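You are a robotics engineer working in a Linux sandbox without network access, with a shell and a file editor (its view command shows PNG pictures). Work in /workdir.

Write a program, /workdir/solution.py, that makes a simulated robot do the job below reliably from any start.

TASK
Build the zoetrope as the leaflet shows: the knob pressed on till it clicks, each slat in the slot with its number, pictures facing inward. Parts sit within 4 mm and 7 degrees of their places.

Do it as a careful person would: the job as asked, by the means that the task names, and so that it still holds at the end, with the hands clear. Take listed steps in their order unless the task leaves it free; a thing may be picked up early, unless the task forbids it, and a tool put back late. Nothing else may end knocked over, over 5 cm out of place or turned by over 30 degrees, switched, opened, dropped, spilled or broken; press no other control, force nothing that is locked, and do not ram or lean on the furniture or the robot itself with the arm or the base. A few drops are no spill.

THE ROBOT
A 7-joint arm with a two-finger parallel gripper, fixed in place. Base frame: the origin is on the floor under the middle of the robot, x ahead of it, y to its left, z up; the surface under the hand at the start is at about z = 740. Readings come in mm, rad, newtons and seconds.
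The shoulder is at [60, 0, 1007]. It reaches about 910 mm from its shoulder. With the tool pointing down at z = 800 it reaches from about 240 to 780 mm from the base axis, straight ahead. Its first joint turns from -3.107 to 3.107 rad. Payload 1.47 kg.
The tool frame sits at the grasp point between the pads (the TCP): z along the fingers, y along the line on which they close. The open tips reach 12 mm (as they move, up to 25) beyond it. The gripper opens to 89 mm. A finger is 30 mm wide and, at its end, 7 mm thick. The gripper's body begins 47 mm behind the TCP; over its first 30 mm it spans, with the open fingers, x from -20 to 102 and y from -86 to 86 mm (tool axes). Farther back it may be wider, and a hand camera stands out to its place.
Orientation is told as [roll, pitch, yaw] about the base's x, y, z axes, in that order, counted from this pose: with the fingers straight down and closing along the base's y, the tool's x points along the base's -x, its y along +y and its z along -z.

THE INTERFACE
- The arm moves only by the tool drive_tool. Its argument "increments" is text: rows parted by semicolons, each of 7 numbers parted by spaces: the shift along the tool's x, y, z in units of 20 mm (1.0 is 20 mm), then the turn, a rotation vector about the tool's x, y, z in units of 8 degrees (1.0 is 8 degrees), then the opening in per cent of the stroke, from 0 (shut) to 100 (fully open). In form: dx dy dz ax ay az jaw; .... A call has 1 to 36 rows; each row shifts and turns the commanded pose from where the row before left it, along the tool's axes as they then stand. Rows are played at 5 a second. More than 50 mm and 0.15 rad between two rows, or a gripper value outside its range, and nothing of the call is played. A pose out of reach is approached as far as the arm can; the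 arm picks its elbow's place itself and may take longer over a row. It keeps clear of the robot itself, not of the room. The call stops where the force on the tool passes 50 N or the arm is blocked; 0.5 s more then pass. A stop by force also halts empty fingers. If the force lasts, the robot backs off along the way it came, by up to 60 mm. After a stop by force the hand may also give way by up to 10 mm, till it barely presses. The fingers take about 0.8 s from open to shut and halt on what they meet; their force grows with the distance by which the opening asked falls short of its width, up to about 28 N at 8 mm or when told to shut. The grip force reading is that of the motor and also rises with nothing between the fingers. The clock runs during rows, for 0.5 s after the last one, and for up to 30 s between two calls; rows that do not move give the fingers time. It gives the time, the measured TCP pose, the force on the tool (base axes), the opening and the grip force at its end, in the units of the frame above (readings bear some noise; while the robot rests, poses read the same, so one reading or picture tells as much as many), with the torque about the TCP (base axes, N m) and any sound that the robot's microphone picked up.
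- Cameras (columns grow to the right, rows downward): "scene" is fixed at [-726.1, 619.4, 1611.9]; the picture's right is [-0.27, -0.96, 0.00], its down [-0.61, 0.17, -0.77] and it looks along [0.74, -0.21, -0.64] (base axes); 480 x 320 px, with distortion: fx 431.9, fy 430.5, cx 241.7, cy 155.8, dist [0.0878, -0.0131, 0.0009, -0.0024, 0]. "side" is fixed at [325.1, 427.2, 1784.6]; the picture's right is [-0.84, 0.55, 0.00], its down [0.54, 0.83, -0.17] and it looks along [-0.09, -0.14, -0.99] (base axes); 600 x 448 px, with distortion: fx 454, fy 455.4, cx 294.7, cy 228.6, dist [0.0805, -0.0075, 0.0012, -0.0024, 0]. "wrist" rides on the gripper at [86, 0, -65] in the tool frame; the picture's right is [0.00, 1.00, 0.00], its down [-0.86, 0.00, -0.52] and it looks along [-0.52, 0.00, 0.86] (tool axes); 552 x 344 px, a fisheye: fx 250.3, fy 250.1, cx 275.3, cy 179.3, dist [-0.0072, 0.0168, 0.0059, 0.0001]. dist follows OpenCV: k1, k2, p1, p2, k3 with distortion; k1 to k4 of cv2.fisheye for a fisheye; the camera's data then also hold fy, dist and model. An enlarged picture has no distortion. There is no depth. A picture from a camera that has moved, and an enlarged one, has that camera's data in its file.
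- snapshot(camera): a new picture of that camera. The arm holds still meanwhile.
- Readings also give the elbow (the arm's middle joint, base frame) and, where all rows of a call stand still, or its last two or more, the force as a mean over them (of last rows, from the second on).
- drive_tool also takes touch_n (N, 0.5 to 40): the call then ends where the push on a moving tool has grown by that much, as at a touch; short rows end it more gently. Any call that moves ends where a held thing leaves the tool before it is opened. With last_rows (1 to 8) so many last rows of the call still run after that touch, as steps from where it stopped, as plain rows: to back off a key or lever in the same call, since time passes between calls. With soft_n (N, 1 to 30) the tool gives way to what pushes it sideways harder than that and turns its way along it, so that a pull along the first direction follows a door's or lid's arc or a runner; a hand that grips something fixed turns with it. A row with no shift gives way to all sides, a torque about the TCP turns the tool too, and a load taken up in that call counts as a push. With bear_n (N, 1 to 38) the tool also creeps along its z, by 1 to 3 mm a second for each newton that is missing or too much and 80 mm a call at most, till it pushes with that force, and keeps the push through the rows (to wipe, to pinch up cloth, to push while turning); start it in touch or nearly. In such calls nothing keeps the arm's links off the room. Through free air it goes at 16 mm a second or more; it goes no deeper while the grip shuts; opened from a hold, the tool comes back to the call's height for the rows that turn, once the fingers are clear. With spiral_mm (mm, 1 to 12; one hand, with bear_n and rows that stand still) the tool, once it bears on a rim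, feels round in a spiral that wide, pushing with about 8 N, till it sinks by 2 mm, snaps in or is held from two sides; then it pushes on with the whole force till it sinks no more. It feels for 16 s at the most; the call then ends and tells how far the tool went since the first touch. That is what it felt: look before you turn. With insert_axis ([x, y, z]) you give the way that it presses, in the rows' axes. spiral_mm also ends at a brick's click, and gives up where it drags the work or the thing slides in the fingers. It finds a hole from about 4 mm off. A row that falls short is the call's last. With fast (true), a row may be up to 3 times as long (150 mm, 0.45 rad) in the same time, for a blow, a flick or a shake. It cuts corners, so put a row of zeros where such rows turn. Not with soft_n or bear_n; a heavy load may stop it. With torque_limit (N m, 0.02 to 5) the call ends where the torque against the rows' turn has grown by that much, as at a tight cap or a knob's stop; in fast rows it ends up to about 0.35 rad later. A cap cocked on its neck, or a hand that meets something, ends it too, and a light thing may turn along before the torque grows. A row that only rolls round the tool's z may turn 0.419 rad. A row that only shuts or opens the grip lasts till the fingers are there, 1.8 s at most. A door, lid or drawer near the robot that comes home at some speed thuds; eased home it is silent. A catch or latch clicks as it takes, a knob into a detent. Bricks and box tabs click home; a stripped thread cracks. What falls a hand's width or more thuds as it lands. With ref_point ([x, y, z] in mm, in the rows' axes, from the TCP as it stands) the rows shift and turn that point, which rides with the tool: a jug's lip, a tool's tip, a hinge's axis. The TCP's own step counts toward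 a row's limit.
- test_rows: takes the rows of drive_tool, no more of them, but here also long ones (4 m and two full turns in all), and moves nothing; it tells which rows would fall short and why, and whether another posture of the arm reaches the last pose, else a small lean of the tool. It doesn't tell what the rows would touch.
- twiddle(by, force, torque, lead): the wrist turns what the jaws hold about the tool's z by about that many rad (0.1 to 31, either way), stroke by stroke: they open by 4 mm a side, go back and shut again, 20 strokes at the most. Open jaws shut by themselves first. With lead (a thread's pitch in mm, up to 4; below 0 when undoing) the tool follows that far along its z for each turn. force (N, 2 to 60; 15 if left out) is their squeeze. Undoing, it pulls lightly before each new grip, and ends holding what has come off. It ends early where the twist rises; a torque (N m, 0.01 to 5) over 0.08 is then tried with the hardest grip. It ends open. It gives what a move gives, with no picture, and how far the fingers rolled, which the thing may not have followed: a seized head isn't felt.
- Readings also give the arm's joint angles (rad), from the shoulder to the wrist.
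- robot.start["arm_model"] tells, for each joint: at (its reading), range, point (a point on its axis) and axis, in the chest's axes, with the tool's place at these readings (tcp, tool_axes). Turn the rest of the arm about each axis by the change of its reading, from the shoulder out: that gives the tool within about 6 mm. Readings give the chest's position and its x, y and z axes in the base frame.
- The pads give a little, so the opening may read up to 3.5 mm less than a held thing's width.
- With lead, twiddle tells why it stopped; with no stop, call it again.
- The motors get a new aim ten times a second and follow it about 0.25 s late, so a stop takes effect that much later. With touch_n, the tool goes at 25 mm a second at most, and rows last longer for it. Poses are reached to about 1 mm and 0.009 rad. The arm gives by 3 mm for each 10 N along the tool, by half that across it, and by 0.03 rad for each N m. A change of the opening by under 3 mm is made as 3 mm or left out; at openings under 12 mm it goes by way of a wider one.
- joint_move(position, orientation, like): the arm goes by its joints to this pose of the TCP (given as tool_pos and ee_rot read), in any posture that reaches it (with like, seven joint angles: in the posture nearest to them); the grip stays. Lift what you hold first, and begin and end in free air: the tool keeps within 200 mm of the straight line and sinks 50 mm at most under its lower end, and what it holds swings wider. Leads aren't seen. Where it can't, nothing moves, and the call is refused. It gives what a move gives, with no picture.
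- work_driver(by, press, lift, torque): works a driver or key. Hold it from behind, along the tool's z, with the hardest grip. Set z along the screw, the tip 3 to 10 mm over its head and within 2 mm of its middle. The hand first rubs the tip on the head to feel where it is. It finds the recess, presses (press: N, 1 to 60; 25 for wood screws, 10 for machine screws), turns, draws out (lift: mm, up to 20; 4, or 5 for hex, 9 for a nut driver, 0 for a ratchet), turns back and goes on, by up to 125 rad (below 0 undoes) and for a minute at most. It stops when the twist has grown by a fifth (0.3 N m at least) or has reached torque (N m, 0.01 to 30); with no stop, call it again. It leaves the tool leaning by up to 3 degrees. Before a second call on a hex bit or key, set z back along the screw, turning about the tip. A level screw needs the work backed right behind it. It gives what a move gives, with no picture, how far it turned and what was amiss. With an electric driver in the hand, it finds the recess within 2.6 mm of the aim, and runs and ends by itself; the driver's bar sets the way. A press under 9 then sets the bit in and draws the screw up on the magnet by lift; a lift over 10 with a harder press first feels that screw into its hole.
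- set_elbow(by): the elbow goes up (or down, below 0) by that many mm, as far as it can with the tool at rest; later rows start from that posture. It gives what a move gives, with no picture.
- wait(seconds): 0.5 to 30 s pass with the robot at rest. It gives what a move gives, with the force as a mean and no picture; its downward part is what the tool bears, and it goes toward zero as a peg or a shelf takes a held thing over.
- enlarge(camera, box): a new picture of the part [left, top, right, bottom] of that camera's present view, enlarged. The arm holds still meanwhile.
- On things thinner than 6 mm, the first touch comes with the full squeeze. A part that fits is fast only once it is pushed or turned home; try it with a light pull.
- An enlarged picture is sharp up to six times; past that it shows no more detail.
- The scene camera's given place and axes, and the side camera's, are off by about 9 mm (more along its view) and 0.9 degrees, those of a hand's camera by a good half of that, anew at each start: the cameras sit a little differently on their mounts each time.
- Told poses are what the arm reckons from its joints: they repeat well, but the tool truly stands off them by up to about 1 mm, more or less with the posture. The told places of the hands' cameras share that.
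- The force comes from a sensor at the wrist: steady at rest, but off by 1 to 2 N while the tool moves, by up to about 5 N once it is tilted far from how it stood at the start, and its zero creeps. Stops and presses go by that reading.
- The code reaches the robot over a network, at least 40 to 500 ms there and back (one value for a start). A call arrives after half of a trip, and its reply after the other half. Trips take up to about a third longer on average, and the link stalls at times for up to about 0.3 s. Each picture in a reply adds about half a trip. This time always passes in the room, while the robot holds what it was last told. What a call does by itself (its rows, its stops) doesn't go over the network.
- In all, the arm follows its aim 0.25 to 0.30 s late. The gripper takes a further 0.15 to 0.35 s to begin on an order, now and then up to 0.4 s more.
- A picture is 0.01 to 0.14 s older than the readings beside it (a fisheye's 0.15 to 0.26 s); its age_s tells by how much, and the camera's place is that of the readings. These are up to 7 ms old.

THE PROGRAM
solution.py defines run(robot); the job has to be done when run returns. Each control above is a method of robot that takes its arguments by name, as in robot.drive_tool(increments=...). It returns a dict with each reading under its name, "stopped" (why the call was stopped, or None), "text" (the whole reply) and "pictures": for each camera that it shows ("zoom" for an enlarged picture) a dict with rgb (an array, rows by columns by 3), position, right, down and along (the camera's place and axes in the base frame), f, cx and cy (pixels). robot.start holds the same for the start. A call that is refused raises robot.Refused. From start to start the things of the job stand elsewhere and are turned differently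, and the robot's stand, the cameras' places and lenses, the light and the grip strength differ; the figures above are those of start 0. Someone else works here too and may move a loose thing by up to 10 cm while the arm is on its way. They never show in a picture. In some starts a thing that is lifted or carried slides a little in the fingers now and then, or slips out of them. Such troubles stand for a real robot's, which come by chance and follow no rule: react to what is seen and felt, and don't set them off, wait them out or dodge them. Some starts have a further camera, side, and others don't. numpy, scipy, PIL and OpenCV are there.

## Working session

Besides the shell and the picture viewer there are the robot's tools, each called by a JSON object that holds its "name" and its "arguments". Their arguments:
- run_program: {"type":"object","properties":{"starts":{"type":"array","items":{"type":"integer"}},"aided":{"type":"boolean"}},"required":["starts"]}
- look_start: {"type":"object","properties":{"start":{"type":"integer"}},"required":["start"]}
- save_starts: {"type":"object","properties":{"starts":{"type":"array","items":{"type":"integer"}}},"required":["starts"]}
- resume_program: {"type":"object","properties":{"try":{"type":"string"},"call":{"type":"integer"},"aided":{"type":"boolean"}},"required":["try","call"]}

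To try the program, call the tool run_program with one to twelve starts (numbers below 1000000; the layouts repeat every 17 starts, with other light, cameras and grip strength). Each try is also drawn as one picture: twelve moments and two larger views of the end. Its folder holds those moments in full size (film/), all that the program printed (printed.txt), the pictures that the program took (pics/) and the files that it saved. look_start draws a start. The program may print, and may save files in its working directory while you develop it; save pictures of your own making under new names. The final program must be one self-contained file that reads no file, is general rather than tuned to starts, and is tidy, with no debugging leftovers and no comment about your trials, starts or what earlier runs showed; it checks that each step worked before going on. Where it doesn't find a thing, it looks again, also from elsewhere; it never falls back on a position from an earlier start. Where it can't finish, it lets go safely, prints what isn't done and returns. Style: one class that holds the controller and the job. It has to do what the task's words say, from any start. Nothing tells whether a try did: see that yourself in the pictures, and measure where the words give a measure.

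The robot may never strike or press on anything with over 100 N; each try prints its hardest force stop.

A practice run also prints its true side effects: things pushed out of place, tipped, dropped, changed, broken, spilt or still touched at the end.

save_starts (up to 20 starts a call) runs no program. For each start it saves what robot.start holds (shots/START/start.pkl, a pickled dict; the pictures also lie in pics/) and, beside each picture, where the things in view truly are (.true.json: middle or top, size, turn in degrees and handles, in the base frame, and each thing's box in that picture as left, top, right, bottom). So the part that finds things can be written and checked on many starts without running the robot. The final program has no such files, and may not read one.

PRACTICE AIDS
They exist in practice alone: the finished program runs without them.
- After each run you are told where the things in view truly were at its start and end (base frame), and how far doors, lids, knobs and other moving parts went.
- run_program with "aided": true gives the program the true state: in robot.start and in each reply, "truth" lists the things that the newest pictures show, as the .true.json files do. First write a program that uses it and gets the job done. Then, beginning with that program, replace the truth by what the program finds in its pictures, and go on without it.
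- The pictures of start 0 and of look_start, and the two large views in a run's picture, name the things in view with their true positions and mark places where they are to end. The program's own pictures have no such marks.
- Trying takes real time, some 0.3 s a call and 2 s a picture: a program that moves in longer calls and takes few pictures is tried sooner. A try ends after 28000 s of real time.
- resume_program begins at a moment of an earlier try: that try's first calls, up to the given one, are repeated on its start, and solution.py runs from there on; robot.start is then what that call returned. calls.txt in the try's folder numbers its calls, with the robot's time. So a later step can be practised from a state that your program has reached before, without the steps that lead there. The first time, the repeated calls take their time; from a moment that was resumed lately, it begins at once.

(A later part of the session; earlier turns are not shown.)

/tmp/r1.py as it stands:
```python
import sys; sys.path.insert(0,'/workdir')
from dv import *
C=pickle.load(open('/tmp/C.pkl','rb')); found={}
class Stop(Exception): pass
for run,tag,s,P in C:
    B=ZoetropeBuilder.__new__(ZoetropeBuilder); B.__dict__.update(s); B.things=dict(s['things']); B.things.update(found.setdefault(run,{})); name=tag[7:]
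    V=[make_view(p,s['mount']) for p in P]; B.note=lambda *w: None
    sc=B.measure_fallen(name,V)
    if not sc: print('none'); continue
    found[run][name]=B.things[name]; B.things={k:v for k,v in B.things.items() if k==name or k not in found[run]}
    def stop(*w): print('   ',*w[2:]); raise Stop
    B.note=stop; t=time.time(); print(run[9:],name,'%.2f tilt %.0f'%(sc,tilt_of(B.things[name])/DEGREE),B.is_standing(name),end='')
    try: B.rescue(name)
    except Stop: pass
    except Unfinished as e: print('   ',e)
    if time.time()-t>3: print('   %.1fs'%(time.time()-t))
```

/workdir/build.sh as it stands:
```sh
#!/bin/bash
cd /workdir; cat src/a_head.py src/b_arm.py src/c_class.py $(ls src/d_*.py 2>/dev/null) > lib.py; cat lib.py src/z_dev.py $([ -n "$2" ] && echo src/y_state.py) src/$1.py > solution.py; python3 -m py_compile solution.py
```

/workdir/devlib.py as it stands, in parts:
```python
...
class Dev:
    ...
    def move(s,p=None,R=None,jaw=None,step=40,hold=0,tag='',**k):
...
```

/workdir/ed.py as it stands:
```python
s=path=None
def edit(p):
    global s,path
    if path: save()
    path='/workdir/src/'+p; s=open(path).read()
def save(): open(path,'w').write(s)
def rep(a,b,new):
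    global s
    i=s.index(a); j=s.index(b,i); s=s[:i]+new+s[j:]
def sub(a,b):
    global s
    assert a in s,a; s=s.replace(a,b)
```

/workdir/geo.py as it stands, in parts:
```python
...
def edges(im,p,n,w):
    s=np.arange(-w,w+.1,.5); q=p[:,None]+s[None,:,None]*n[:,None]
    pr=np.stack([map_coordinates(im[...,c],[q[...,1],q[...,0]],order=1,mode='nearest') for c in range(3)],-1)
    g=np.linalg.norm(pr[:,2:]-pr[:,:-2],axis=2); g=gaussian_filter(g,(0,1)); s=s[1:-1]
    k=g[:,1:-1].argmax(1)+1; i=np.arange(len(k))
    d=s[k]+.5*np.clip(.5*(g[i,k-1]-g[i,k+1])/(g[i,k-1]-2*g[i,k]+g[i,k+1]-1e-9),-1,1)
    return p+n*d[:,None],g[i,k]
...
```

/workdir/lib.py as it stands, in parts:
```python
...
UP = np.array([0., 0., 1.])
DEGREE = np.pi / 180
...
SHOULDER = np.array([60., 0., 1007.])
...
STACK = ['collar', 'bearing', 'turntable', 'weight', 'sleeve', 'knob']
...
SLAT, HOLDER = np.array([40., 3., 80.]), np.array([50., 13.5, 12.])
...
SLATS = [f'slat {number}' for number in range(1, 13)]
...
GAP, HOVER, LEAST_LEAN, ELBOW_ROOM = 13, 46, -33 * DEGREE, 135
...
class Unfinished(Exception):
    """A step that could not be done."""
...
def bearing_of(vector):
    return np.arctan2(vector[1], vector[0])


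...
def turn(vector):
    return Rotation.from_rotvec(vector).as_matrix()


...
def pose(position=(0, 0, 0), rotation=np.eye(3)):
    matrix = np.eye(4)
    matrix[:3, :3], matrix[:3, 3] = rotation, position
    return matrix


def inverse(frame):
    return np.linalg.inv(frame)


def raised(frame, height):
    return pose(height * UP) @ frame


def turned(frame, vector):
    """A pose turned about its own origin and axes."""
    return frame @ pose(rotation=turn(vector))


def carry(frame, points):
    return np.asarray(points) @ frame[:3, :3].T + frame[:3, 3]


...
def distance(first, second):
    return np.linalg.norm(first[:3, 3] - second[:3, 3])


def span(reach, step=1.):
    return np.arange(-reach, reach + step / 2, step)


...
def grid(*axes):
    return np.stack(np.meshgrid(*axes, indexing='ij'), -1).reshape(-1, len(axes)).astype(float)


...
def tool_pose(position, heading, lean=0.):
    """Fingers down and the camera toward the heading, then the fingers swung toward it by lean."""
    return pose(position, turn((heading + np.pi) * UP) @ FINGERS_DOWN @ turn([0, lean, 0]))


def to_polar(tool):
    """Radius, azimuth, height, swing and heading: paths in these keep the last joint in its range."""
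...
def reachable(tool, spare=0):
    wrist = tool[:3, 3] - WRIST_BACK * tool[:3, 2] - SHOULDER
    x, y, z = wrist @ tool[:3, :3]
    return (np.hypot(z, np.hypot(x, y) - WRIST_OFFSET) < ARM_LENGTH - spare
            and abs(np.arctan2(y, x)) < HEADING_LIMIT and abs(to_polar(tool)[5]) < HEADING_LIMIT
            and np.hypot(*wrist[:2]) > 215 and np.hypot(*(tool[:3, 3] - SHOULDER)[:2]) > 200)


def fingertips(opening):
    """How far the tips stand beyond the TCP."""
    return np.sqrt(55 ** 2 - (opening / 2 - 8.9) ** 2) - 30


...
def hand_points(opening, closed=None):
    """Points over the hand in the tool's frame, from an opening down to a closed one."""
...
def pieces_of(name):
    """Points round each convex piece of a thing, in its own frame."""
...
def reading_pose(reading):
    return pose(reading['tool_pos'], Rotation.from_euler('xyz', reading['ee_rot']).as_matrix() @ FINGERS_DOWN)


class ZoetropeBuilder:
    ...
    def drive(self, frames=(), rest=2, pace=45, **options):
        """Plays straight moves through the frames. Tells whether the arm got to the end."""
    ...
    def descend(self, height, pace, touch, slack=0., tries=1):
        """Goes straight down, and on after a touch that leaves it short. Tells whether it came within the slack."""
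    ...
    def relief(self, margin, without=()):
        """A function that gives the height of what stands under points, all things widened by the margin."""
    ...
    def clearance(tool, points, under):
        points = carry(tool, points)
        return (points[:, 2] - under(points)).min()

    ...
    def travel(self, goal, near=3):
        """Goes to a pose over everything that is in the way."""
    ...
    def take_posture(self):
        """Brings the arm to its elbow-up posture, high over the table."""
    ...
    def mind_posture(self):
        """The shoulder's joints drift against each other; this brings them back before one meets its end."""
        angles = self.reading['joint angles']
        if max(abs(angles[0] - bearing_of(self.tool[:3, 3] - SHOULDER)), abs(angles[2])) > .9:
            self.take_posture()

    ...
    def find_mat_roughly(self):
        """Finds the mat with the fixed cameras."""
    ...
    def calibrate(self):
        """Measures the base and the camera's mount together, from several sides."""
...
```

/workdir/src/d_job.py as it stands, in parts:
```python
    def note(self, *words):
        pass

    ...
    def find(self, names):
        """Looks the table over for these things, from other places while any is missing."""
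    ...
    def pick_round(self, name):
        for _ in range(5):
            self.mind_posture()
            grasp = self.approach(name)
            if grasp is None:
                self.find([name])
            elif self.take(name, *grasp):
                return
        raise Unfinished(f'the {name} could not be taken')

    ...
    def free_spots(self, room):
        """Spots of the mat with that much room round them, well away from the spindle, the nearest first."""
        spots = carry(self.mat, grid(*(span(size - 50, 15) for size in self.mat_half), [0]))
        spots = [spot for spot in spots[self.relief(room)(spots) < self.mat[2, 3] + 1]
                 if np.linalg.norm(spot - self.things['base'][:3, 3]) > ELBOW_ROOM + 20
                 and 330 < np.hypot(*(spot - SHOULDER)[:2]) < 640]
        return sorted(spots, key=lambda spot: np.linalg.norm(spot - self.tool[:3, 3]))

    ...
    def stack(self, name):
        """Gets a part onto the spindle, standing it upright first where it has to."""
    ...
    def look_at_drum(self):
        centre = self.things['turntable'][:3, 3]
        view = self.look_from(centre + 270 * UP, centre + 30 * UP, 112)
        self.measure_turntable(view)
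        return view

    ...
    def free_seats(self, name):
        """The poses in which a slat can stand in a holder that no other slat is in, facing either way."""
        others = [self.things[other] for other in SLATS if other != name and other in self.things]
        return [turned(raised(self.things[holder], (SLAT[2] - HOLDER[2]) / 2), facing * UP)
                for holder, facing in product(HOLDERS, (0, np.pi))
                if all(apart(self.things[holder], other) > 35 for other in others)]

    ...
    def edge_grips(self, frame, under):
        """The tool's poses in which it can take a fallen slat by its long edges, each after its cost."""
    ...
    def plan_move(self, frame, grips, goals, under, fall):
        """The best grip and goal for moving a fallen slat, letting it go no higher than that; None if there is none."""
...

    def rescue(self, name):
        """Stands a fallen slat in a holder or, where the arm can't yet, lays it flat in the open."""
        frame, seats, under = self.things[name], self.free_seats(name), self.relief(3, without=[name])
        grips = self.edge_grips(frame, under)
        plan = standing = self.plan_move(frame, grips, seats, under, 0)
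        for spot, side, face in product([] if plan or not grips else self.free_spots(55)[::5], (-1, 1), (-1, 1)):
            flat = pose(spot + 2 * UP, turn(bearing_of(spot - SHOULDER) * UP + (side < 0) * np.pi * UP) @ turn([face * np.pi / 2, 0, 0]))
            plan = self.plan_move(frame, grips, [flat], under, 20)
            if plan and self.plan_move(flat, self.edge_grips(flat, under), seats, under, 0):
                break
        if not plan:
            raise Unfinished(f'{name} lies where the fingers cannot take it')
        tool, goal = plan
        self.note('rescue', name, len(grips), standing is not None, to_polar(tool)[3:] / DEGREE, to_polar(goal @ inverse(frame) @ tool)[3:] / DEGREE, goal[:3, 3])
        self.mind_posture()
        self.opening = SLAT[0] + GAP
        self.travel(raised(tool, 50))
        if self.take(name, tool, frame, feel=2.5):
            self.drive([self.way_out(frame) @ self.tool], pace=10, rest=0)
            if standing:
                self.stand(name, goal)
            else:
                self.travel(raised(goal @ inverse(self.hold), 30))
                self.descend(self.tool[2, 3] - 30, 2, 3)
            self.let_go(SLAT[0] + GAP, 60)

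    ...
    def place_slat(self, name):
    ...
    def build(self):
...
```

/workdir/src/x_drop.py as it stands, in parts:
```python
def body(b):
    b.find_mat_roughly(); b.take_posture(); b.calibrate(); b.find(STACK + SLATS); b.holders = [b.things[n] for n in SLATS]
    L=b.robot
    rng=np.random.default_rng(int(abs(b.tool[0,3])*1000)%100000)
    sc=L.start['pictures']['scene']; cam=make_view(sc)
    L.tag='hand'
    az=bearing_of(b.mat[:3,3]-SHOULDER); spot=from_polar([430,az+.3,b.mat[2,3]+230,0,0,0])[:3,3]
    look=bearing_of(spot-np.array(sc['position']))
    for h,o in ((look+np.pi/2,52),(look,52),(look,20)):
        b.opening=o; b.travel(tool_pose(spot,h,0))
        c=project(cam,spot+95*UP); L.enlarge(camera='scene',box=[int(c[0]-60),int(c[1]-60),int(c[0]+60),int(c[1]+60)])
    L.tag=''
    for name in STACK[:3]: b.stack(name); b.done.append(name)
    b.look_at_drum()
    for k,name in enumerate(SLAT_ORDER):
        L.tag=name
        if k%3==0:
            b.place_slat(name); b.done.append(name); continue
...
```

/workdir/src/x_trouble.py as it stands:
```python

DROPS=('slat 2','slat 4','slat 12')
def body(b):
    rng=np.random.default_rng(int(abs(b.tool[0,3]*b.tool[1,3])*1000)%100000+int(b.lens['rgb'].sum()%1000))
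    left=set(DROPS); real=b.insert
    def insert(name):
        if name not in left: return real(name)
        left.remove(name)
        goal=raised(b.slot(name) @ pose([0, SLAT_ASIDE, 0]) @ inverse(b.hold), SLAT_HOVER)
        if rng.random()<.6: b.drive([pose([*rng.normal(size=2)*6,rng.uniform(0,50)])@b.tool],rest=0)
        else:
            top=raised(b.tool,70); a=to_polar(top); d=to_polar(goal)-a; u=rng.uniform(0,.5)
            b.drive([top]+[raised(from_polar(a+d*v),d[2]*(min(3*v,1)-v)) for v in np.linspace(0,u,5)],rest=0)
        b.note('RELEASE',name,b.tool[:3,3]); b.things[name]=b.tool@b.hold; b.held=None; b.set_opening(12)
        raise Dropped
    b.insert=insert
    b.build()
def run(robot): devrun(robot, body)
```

View /workdir/v/m.png

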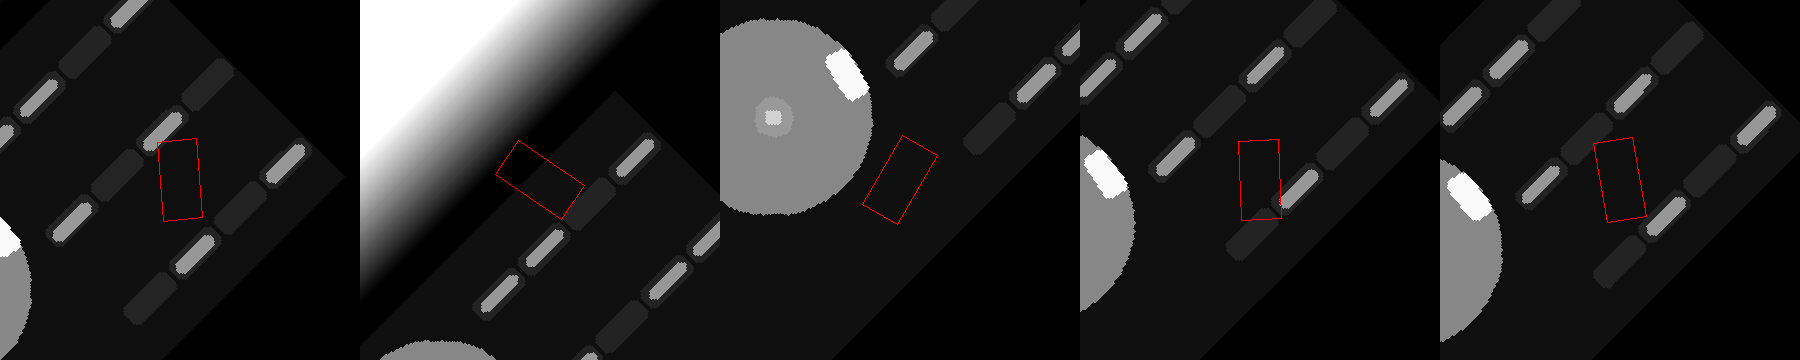

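```bash
cd /workdir && cat > /tmp/e1.py <<'EOF'
from ed import *
edit('d_job.py')
rep("    def rescue(self, name):","        self.mind_posture()\n        self.opening = SLAT[0] + GAP",'''    def drag(self, name, under):
        """Draws a lying slat with the shut fingertips to where there is room beside its edges."""
        frame, snug = self.things[name], self.relief(0, without=[name])
        skin, shut = carry(frame, pieces_of('slat')[0]), hand_points(0)
        grip = tool_pose(np.r_[frame[:2, 3], self.mat[2, 3]], bearing_of(frame[:3, 2])) @ pose(-fingertips(SLAT[0]) * UP)
        touches = [tool_pose(carry(frame, height * UP) + SLAT[1] / 2 * UP, bearing_of(frame[:3, 2]) + heading) @ pose(-fingertips(0) * UP)
                   for height in (0, 14, -14, 28, -28) for heading in np.arange(12) * np.pi / 6]
        touches = [tool for tool in touches if self.clearance(tool, shut, under) > 0]

        def fouling(move):
            points = carry(move, skin)
            return np.sum(snug(points) > self.mat[2, 3] + 1)

        for x, y, spin in sorted(grid(span(80, 8), span(80, 8), span(90, 15) * DEGREE), key=lambda move: np.hypot(*move[:2]) + 30 * abs(move[2])):
            path = [pose(frame[:3, 3] + [share * x, share * y, 0], turn(share * spin * UP)) @ pose(-frame[:3, 3])
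                    for share in np.linspace(0, 1, 7)]
            if (self.clearance(path[-1] @ grip, hand_points(SLAT[0] + 2 * GAP), under) < -2 or fouling(path[-1])
                    or max(map(fouling, path)) > fouling(path[0]) + 2 or np.hypot(x, y) + 30 * abs(spin) < 10):
                continue
            for tool in touches:
                if all(reachable(raised(move @ tool, 20), 10) and self.clearance(move @ tool, shut, under) > 0 for move in path):
                    self.note('drag', name, x, y, spin / DEGREE)
                    self.opening = 0
                    self.travel(raised(tool, 25))
                    self.descend(tool[2, 3] - 5, 1.5, 3)
                    self.drive([move @ self.tool for move in path[1:]], pace=3, bear_n=5)
                    self.drive([raised(self.tool, 50)], pace=20, rest=3)
                    self.tool = reading_pose(self.reading)
                    self.things[name] = path[-1] @ frame
                    return
        raise Unfinished(f'{name} lies where the fingers cannot take it')

    def plan_laying(self, frame, grips, seats, under):
        """A grip and a place in the open for a fallen slat, from which it can be stood up; None if there is none."""
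        for fall, spot, side, face in product((5, 22), self.free_spots(55)[::5], (0, np.pi), (-np.pi / 2, np.pi / 2)):
            flat = turned(pose(spot + SLAT[1] / 2 * UP, turn((bearing_of(spot - SHOULDER) + side) * UP)), [face, 0, 0])
            plan = self.plan_move(frame, grips, [flat], under, fall)
            if plan and self.plan_move(flat, self.edge_grips(flat, under), seats, under, 0):
                return plan
        return None

    def rescue(self, name):
        """Stands a fallen slat in a holder or, where the arm can't yet, gets it out into the open."""
        frame, seats, under = self.things[name], self.free_seats(name), self.relief(3, without=[name])
        grips = self.edge_grips(frame, under)
        standing = self.plan_move(frame, grips, seats, under, 0)
        plan = standing or self.plan_laying(frame, grips, seats, under)
        if not plan:
            self.drag(name, under)
            return
        tool, goal = plan
        self.note('rescue', name, len(grips), standing is not None, to_polar(tool)[3:] / DEGREE, to_polar(goal @ inverse(frame) @ tool)[3:] / DEGREE, goal[:3, 3])
''')
save()
EOF
python3 /tmp/e1.py; ./build.sh x_trouble; python3 /tmp/r1.py
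```

```text
start6 slat 2 0.28 tilt 76 False    slat 2 lies where the fingers cannot take it
start6 slat 3 0.63 tilt 40 False    56 True [ 3.97 -8.64 26.88] [  6.02 -49.39   6.88] [406.42 272.97 789.32]
start6 slat 5 0.68 tilt 83 False    16 False [  3.65  -9.35 -22.84] [-0.   -0.   91.09] [263.91 543.16 750.67]
start6 slat 6 0.59 tilt 161 False    17 False [ 40.35   7.71 -78.07] [29.99  0.56 91.06] [263.91 543.16 755.1 ]
start7 slat 2 0.63 tilt 90 False    24 False [   0.      0.   -149.29] [  0.    -0.   -88.08] [219.73 319.56 751.57]
start7 slat 3 0.80 tilt 90 False    0.0 0.0 -59.99999999999999
start7 slat 5 0.63 tilt 82 False    8.0 24.0 14.999999999999998
start7 slat 6 0.65 tilt 12 False    73 True [-0.78  1.91 20.18] [ 3.19 -9.67 17.77] [371.9  165.46 789.04]
start7 slat 11 0.68 tilt 3 True    85 True [-0.78  2.68 16.37] [ 0.18 -0.31 16.44] [572.72 275.95 788.88]
none
start14 slat 3 0.80 tilt 1 False    98 True [ 3.26 -8.73 21.16] [-1.32 -9.47 -7.1 ] [300.26 309.36 788.68]
start14 slat 5 0.75 tilt 90 False    0.0 0.0 29.999999999999996
```

```bash
cd /workdir && cat > /tmp/e1.py <<'EOF'
from ed import *
edit('d_job.py')
sub("""            for tool in touches:
                if all(reachable(raised(move @ tool, 20), 10) and self.clearance(move @ tool, shut, under) > 0 for move in path):""",
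"""            for tool in touches:
                leads = distance(path[-1] @ tool, tool) + 1 > max(60 * abs(spin), np.hypot(x, y) + 20 * abs(spin))
                if leads and all(reachable(raised(move @ tool, 20), 10) and self.clearance(move @ tool, shut, under) > 0 for move in path):""")
save()
EOF
python3 /tmp/e1.py; python3 - <<'EOF'
s=open('/workdir/src/x_trouble.py').read()
s=s.replace("DROPS=('slat 2','slat 4','slat 12')","DROPS=('slat 1','slat 2','slat 3','slat 4')").replace("    b.build()\n","""    b.find_mat_roughly(); b.take_posture(); b.calibrate(); b.find(STACK + SLATS)
    for name in STACK[:3]: b.stack(name); b.done.append(name)
    b.look_at_drum()
    for name in DROPS:
        try: b.place_slat(name)
        except Unfinished as e:
            b.note('POSTPONED',e)
            if b.held: raise
""")
open('/workdir/src/x_resc.py','w').write(s)
EOF
./build.sh x_resc; python3 /tmp/r1.py | grep -E "start7 slat [35]|start14 slat 5"
```

```text
start7 slat 3 0.80 tilt 90 False    0.0 -24.0 -29.999999999999996
start7 slat 5 0.63 tilt 82 False    8.0 24.0 14.999999999999998
start14 slat 5 0.75 tilt 90 False    -8.0 8.0 14.999999999999998
```

{"name": "run_program", "arguments": {"starts": [20,17,27,22]}}

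```text
start 20: the program ran to its end; ended at 1187 s after 507 calls; force stops 0; side effects: none; picture: runs/015_start20/film.png
truly, at the start (base frame, mm): thrust collar middle [400.0, 623.0, 754.0], turned 7.0 degrees; ball bearing middle [170.0, 488.0, 753.0], turned 42.0 degrees; hub weight middle [103.0, 526.0, 754.0], turned -16.0 degrees; spacer sleeve middle [240.0, 383.0, 756.0], turned -13.0 degrees; slotted turntable middle [235.0, 662.0, 763.0], turned 148.0 degrees; picture slat one middle [529.0, 304.0, 789.0], turned -45.0 degrees; picture slat two middle [652.0, 337.0, 789.0], turned -45.0 degrees; picture slat three middle [406.0, 272.0, 789.0], turned -45.0 degrees; picture slat four middle [620.0, 214.0, 789.0], turned -45.0 degrees; picture slat five middle [497.0, 181.0, 789.0], turned -45.0 degrees; picture slat six middle [562.0, 427.0, 789.0], turned -45.0 degrees; picture slat seven middle [697.0, 292.0, 789.0], turned -45.0 degrees; picture slat eight middle [542.0, 136.0, 789.0], turned -45.0 degrees; picture slat nine middle [484.0, 350.0, 789.0], turned -45.0 degrees; picture slat ten middle [451.0, 227.0, 789.0], turned -45.0 degrees; picture slat eleven middle [607.0, 382.0, 789.0], turned -45.0 degrees
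truly, at the end (base frame, mm): thrust collar middle [418.0, 488.0, 788.0], turned 0.0 degrees; ball bearing middle [417.0, 488.0, 797.0], turned 42.0 degrees; hub weight middle [103.0, 526.0, 754.0], turned -16.0 degrees; spacer sleeve middle [240.0, 383.0, 756.0], turned -13.0 degrees; slotted turntable middle [418.0, 488.0, 816.0], turned -51.0 degrees; picture slat one middle [481.0, 539.0, 847.0], turned -51.0 degrees; picture slat two middle [505.0, 502.0, 847.0], turned -81.0 degrees; picture slat three middle [494.0, 459.0, 847.0], turned -111.0 degrees; picture slat four middle [611.0, 217.0, 792.0], turned -47.0 degrees; picture slat five middle [497.0, 182.0, 789.0], turned -45.0 degrees; picture slat six middle [562.0, 428.0, 789.0], turned -45.0 degrees; picture slat seven middle [698.0, 292.0, 789.0], turned -45.0 degrees; picture slat eight middle [542.0, 136.0, 789.0], turned -45.0 degrees; picture slat nine middle [484.0, 350.0, 789.0], turned -45.0 degrees; picture slat ten middle [452.0, 227.0, 789.0], turned -45.0 degrees; picture slat eleven middle [607.0, 382.0, 789.0], turned -45.0 degrees
FINISHED real 2510 s

start 17: the program ran to its end; ended at 1137 s after 447 calls; force stops 0; side effects: none; picture: runs/015_start17/film.png
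truly, at the start (base frame, mm): thrust collar middle [76.0, 506.0, 754.0], turned 0.0 degrees; ball bearing middle [208.0, 403.0, 753.0], turned -73.0 degrees; hub weight middle [-71.0, 535.0, 754.0], turned -45.0 degrees; spacer sleeve middle [33.0, 410.0, 748.0], turned 94.0 degrees; slotted turntable middle [141.0, 629.0, 763.0], turned -45.0 degrees; picture slat one middle [424.0, 269.0, 789.0], turned -45.0 degrees; picture slat two middle [547.0, 302.0, 789.0], turned -45.0 degrees; picture slat three middle [300.0, 237.0, 789.0], turned -45.0 degrees; picture slat four middle [514.0, 179.0, 789.0], turned -45.0 degrees; picture slat five middle [391.0, 146.0, 789.0], turned -45.0 degrees; picture slat six middle [456.0, 392.0, 789.0], turned -45.0 degrees; picture slat seven middle [592.0, 257.0, 789.0], turned -45.0 degrees; picture slat eight middle [436.0, 101.0, 789.0], turned -45.0 degrees; picture slat nine middle [378.0, 315.0, 789.0], turned -45.0 degrees; picture slat ten middle [346.0, 192.0, 789.0], turned -45.0 degrees; picture slat eleven middle [501.0, 347.0, 789.0], turned -45.0 degrees
truly, at the end (base frame, mm): thrust collar middle [311.0, 452.0, 788.0], turned -32.0 degrees; ball bearing middle [311.0, 452.0, 797.0], turned -79.0 degrees; hub weight middle [-71.0, 535.0, 754.0], turned -45.0 degrees; spacer sleeve middle [33.0, 410.0, 748.0], turned 94.0 degrees; slotted turntable middle [311.0, 453.0, 816.0], turned -48.0 degrees; picture slat one middle [375.0, 510.0, 847.0], turned -49.0 degrees; picture slat two middle [398.0, 471.0, 847.0], turned -78.0 degrees; picture slat three middle [395.0, 425.0, 847.0], turned -108.0 degrees; picture slat four middle [496.0, 225.0, 789.0], turned -65.0 degrees; picture slat five middle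 [391.0, 146.0, 789.0], turned -45.0 degrees; picture slat six middle [456.0, 392.0, 789.0], turned -45.0 degrees; picture slat seven middle [592.0, 257.0, 789.0], turned -45.0 degrees; picture slat eight middle [436.0, 101.0, 789.0], turned -45.0 degrees; picture slat nine middle [378.0, 315.0, 789.0], turned -45.0 degrees; picture slat ten middle [346.0, 192.0, 789.0], turned -45.0 degrees; picture slat eleven middle [501.0, 347.0, 789.0], turned -45.0 degrees
FINISHED real 2447 s

start 27: the program ran to its end; ended at 245 s after 110 calls; force stops 0; side effects: zoe collar is still touched; picture: runs/015_start27/film.png
truly, at the start (base frame, mm): thrust collar middle [215.0, 375.0, 750.0], turned -48.0 degrees; ball bearing middle [393.0, 560.0, 753.0], turned -147.0 degrees; hub weight middle [77.0, 568.0, 754.0], turned -48.0 degrees; spacer sleeve middle [293.0, 493.0, 756.0], turned -88.0 degrees; slotted turntable middle [229.0, 668.0, 763.0], turned -18.0 degrees; picture slat one middle [565.0, 269.0, 789.0], turned -45.0 degrees; picture slat two middle [688.0, 301.0, 789.0], turned -45.0 degrees; picture slat three middle [441.0, 236.0, 789.0], turned -45.0 degrees; picture slat four middle [655.0, 178.0, 789.0], turned -45.0 degrees; picture slat five middle [532.0, 146.0, 789.0], turned -45.0 degrees; picture slat six middle [597.0, 392.0, 789.0], turned -45.0 degrees; picture slat seven middle [733.0, 256.0, 789.0], turned -45.0 degrees; picture slat eight middle [577.0, 101.0, 789.0], turned -45.0 degrees; picture slat nine middle [519.0, 314.0, 789.0], turned -45.0 degrees; picture slat ten middle [487.0, 191.0, 789.0], turned -45.0 degrees; picture slat eleven middle [642.0, 347.0, 789.0], turned -45.0 degrees
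truly, at the end (base frame, mm): thrust collar middle [211.0, 478.0, 816.0], turned -66.0 degrees; ball bearing middle [393.0, 560.0, 753.0], turned -147.0 degrees; hub weight middle [77.0, 568.0, 754.0], turned -48.0 degrees; spacer sleeve middle [293.0, 493.0, 756.0], turned -88.0 degrees; slotted turntable middle [229.0, 668.0, 763.0], turned -18.0 degrees; picture slat one middle [565.0, 269.0, 789.0], turned -45.0 degrees; picture slat two middle [688.0, 301.0, 789.0], turned -45.0 degrees; picture slat three middle [441.0, 236.0, 789.0], turned -45.0 degrees; picture slat four middle [655.0, 178.0, 789.0], turned -45.0 degrees; picture slat five middle [532.0, 146.0, 789.0], turned -45.0 degrees; picture slat six middle [597.0, 392.0, 789.0], turned -45.0 degrees; picture slat seven middle [733.0, 256.0, 789.0], turned -45.0 degrees; picture slat eight middle [577.0, 101.0, 789.0], turned -45.0 degrees; picture slat nine middle [519.0, 314.0, 789.0], turned -45.0 degrees; picture slat ten middle [487.0, 191.0, 789.0], turned -45.0 degrees; picture slat eleven middle [642.0, 347.0, 789.0], turned -45.0 degrees
UNFINISHED the arm cannot get to a pose that it needs real 426 s

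start 22: the program ran to its end; ended at 730 s after 326 calls; force stops 0; side effects: zoe slat is still touched; picture: runs/015_start22/film.png
truly, at the start (base frame, mm): thrust collar middle [216.0, 470.0, 754.0], turned 66.0 degrees; ball bearing middle [475.0, 629.0, 753.0], turned 10.0 degrees; hub weight middle [37.0, 648.0, 754.0], turned 64.0 degrees; spacer sleeve middle [321.0, 585.0, 756.0], turned 64.0 degrees; slotted turntable middle [243.0, 713.0, 763.0], turned 128.0 degrees; picture slat one middle [529.0, 375.0, 789.0], turned -45.0 degrees; picture slat two middle [652.0, 408.0, 789.0], turned -45.0 degrees; picture slat three middle [406.0, 342.0, 789.0], turned -45.0 degrees; picture slat four middle [620.0, 285.0, 789.0], turned -45.0 degrees; picture slat five middle [497.0, 252.0, 789.0], turned -45.0 degrees; picture slat six middle [562.0, 498.0, 789.0], turned -45.0 degrees; picture slat seven middle [697.0, 362.0, 789.0], turned -45.0 degrees; picture slat eight middle [542.0, 207.0, 789.0], turned -45.0 degrees; picture slat nine middle [484.0, 420.0, 789.0], turned -45.0 degrees; picture slat ten middle [451.0, 297.0, 789.0], turned -45.0 degrees; picture slat eleven middle [607.0, 453.0, 789.0], turned -45.0 degrees
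truly, at the end (base frame, mm): thrust collar middle [417.0, 559.0, 788.0], turned 43.0 degrees; ball bearing middle [417.0, 559.0, 797.0], turned 14.0 degrees; hub weight middle [37.0, 648.0, 754.0], turned 64.0 degrees; spacer sleeve middle [232.0, 519.0, 756.0], turned 70.0 degrees; slotted turntable middle [417.0, 559.0, 816.0], turned -109.0 degrees; picture slat one middle [500.0, 529.0, 847.0], turned -109.0 degrees; picture slat two middle [653.0, 408.0, 789.0], turned -45.0 degrees; picture slat three middle [333.0, 402.0, 843.0], turned -84.0 degrees; picture slat four middle [620.0, 285.0, 789.0], turned -45.0 degrees; picture slat five middle [497.0, 252.0, 789.0], turned -45.0 degrees; picture slat six middle [562.0, 499.0, 789.0], turned -45.0 degrees; picture slat seven middle [698.0, 363.0, 789.0], turned -45.0 degrees; picture slat eight middle [542.0, 207.0, 789.0], turned -45.0 degrees; picture slat nine middle [484.0, 421.0, 789.0], turned -45.0 degrees; picture slat ten middle [452.0, 298.0, 789.0], turned -45.0 degrees; picture slat eleven middle [607.0, 453.0, 789.0], turned -45.0 degrees
UNFINISHED the arm cannot get to a pose that it needs real 1576 s
```

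```bash
cd /workdir; wc -l src/*.py | grep -v y_state; cat nt.sh; cat build.sh; ls runs | tail -20
```

```text
   722 src/a_head.py
   100 src/b_arm.py
   236 src/c_class.py
   848 src/d_job.py
    17 src/x_collect.py
    34 src/x_drop.py
    16 src/x_exp.py
     2 src/x_full.py
    25 src/x_resc.py
    18 src/x_trouble.py
    34 src/z_dev.py
  2054 total
#!/bin/bash
# nt.sh RUN [grep -v pattern]
for d in runs/$1*; do echo "== $d"; grep -Ev "${2:-slat face|^\[[0-9]+\] (loose|part|grasp)}" $d/notes.txt | cut -c1-${3:-170}; done
#!/bin/bash
cd /workdir; cat src/a_head.py src/b_arm.py src/c_class.py $(ls src/d_*.py 2>/dev/null) > lib.py; cat lib.py src/z_dev.py $([ -n "$2" ] && echo src/y_state.py) src/$1.py > solution.py; python3 -m py_compile solution.py
010_start3
010_start6
010_start7
011_start14
011_start3
011_start6
011_start7
012_start3
013_start13
013_start3
013_start4
013_start5
014_start14
014_start3
014_start6
014_start7
015_start17
015_start20
015_start22
015_start27
```

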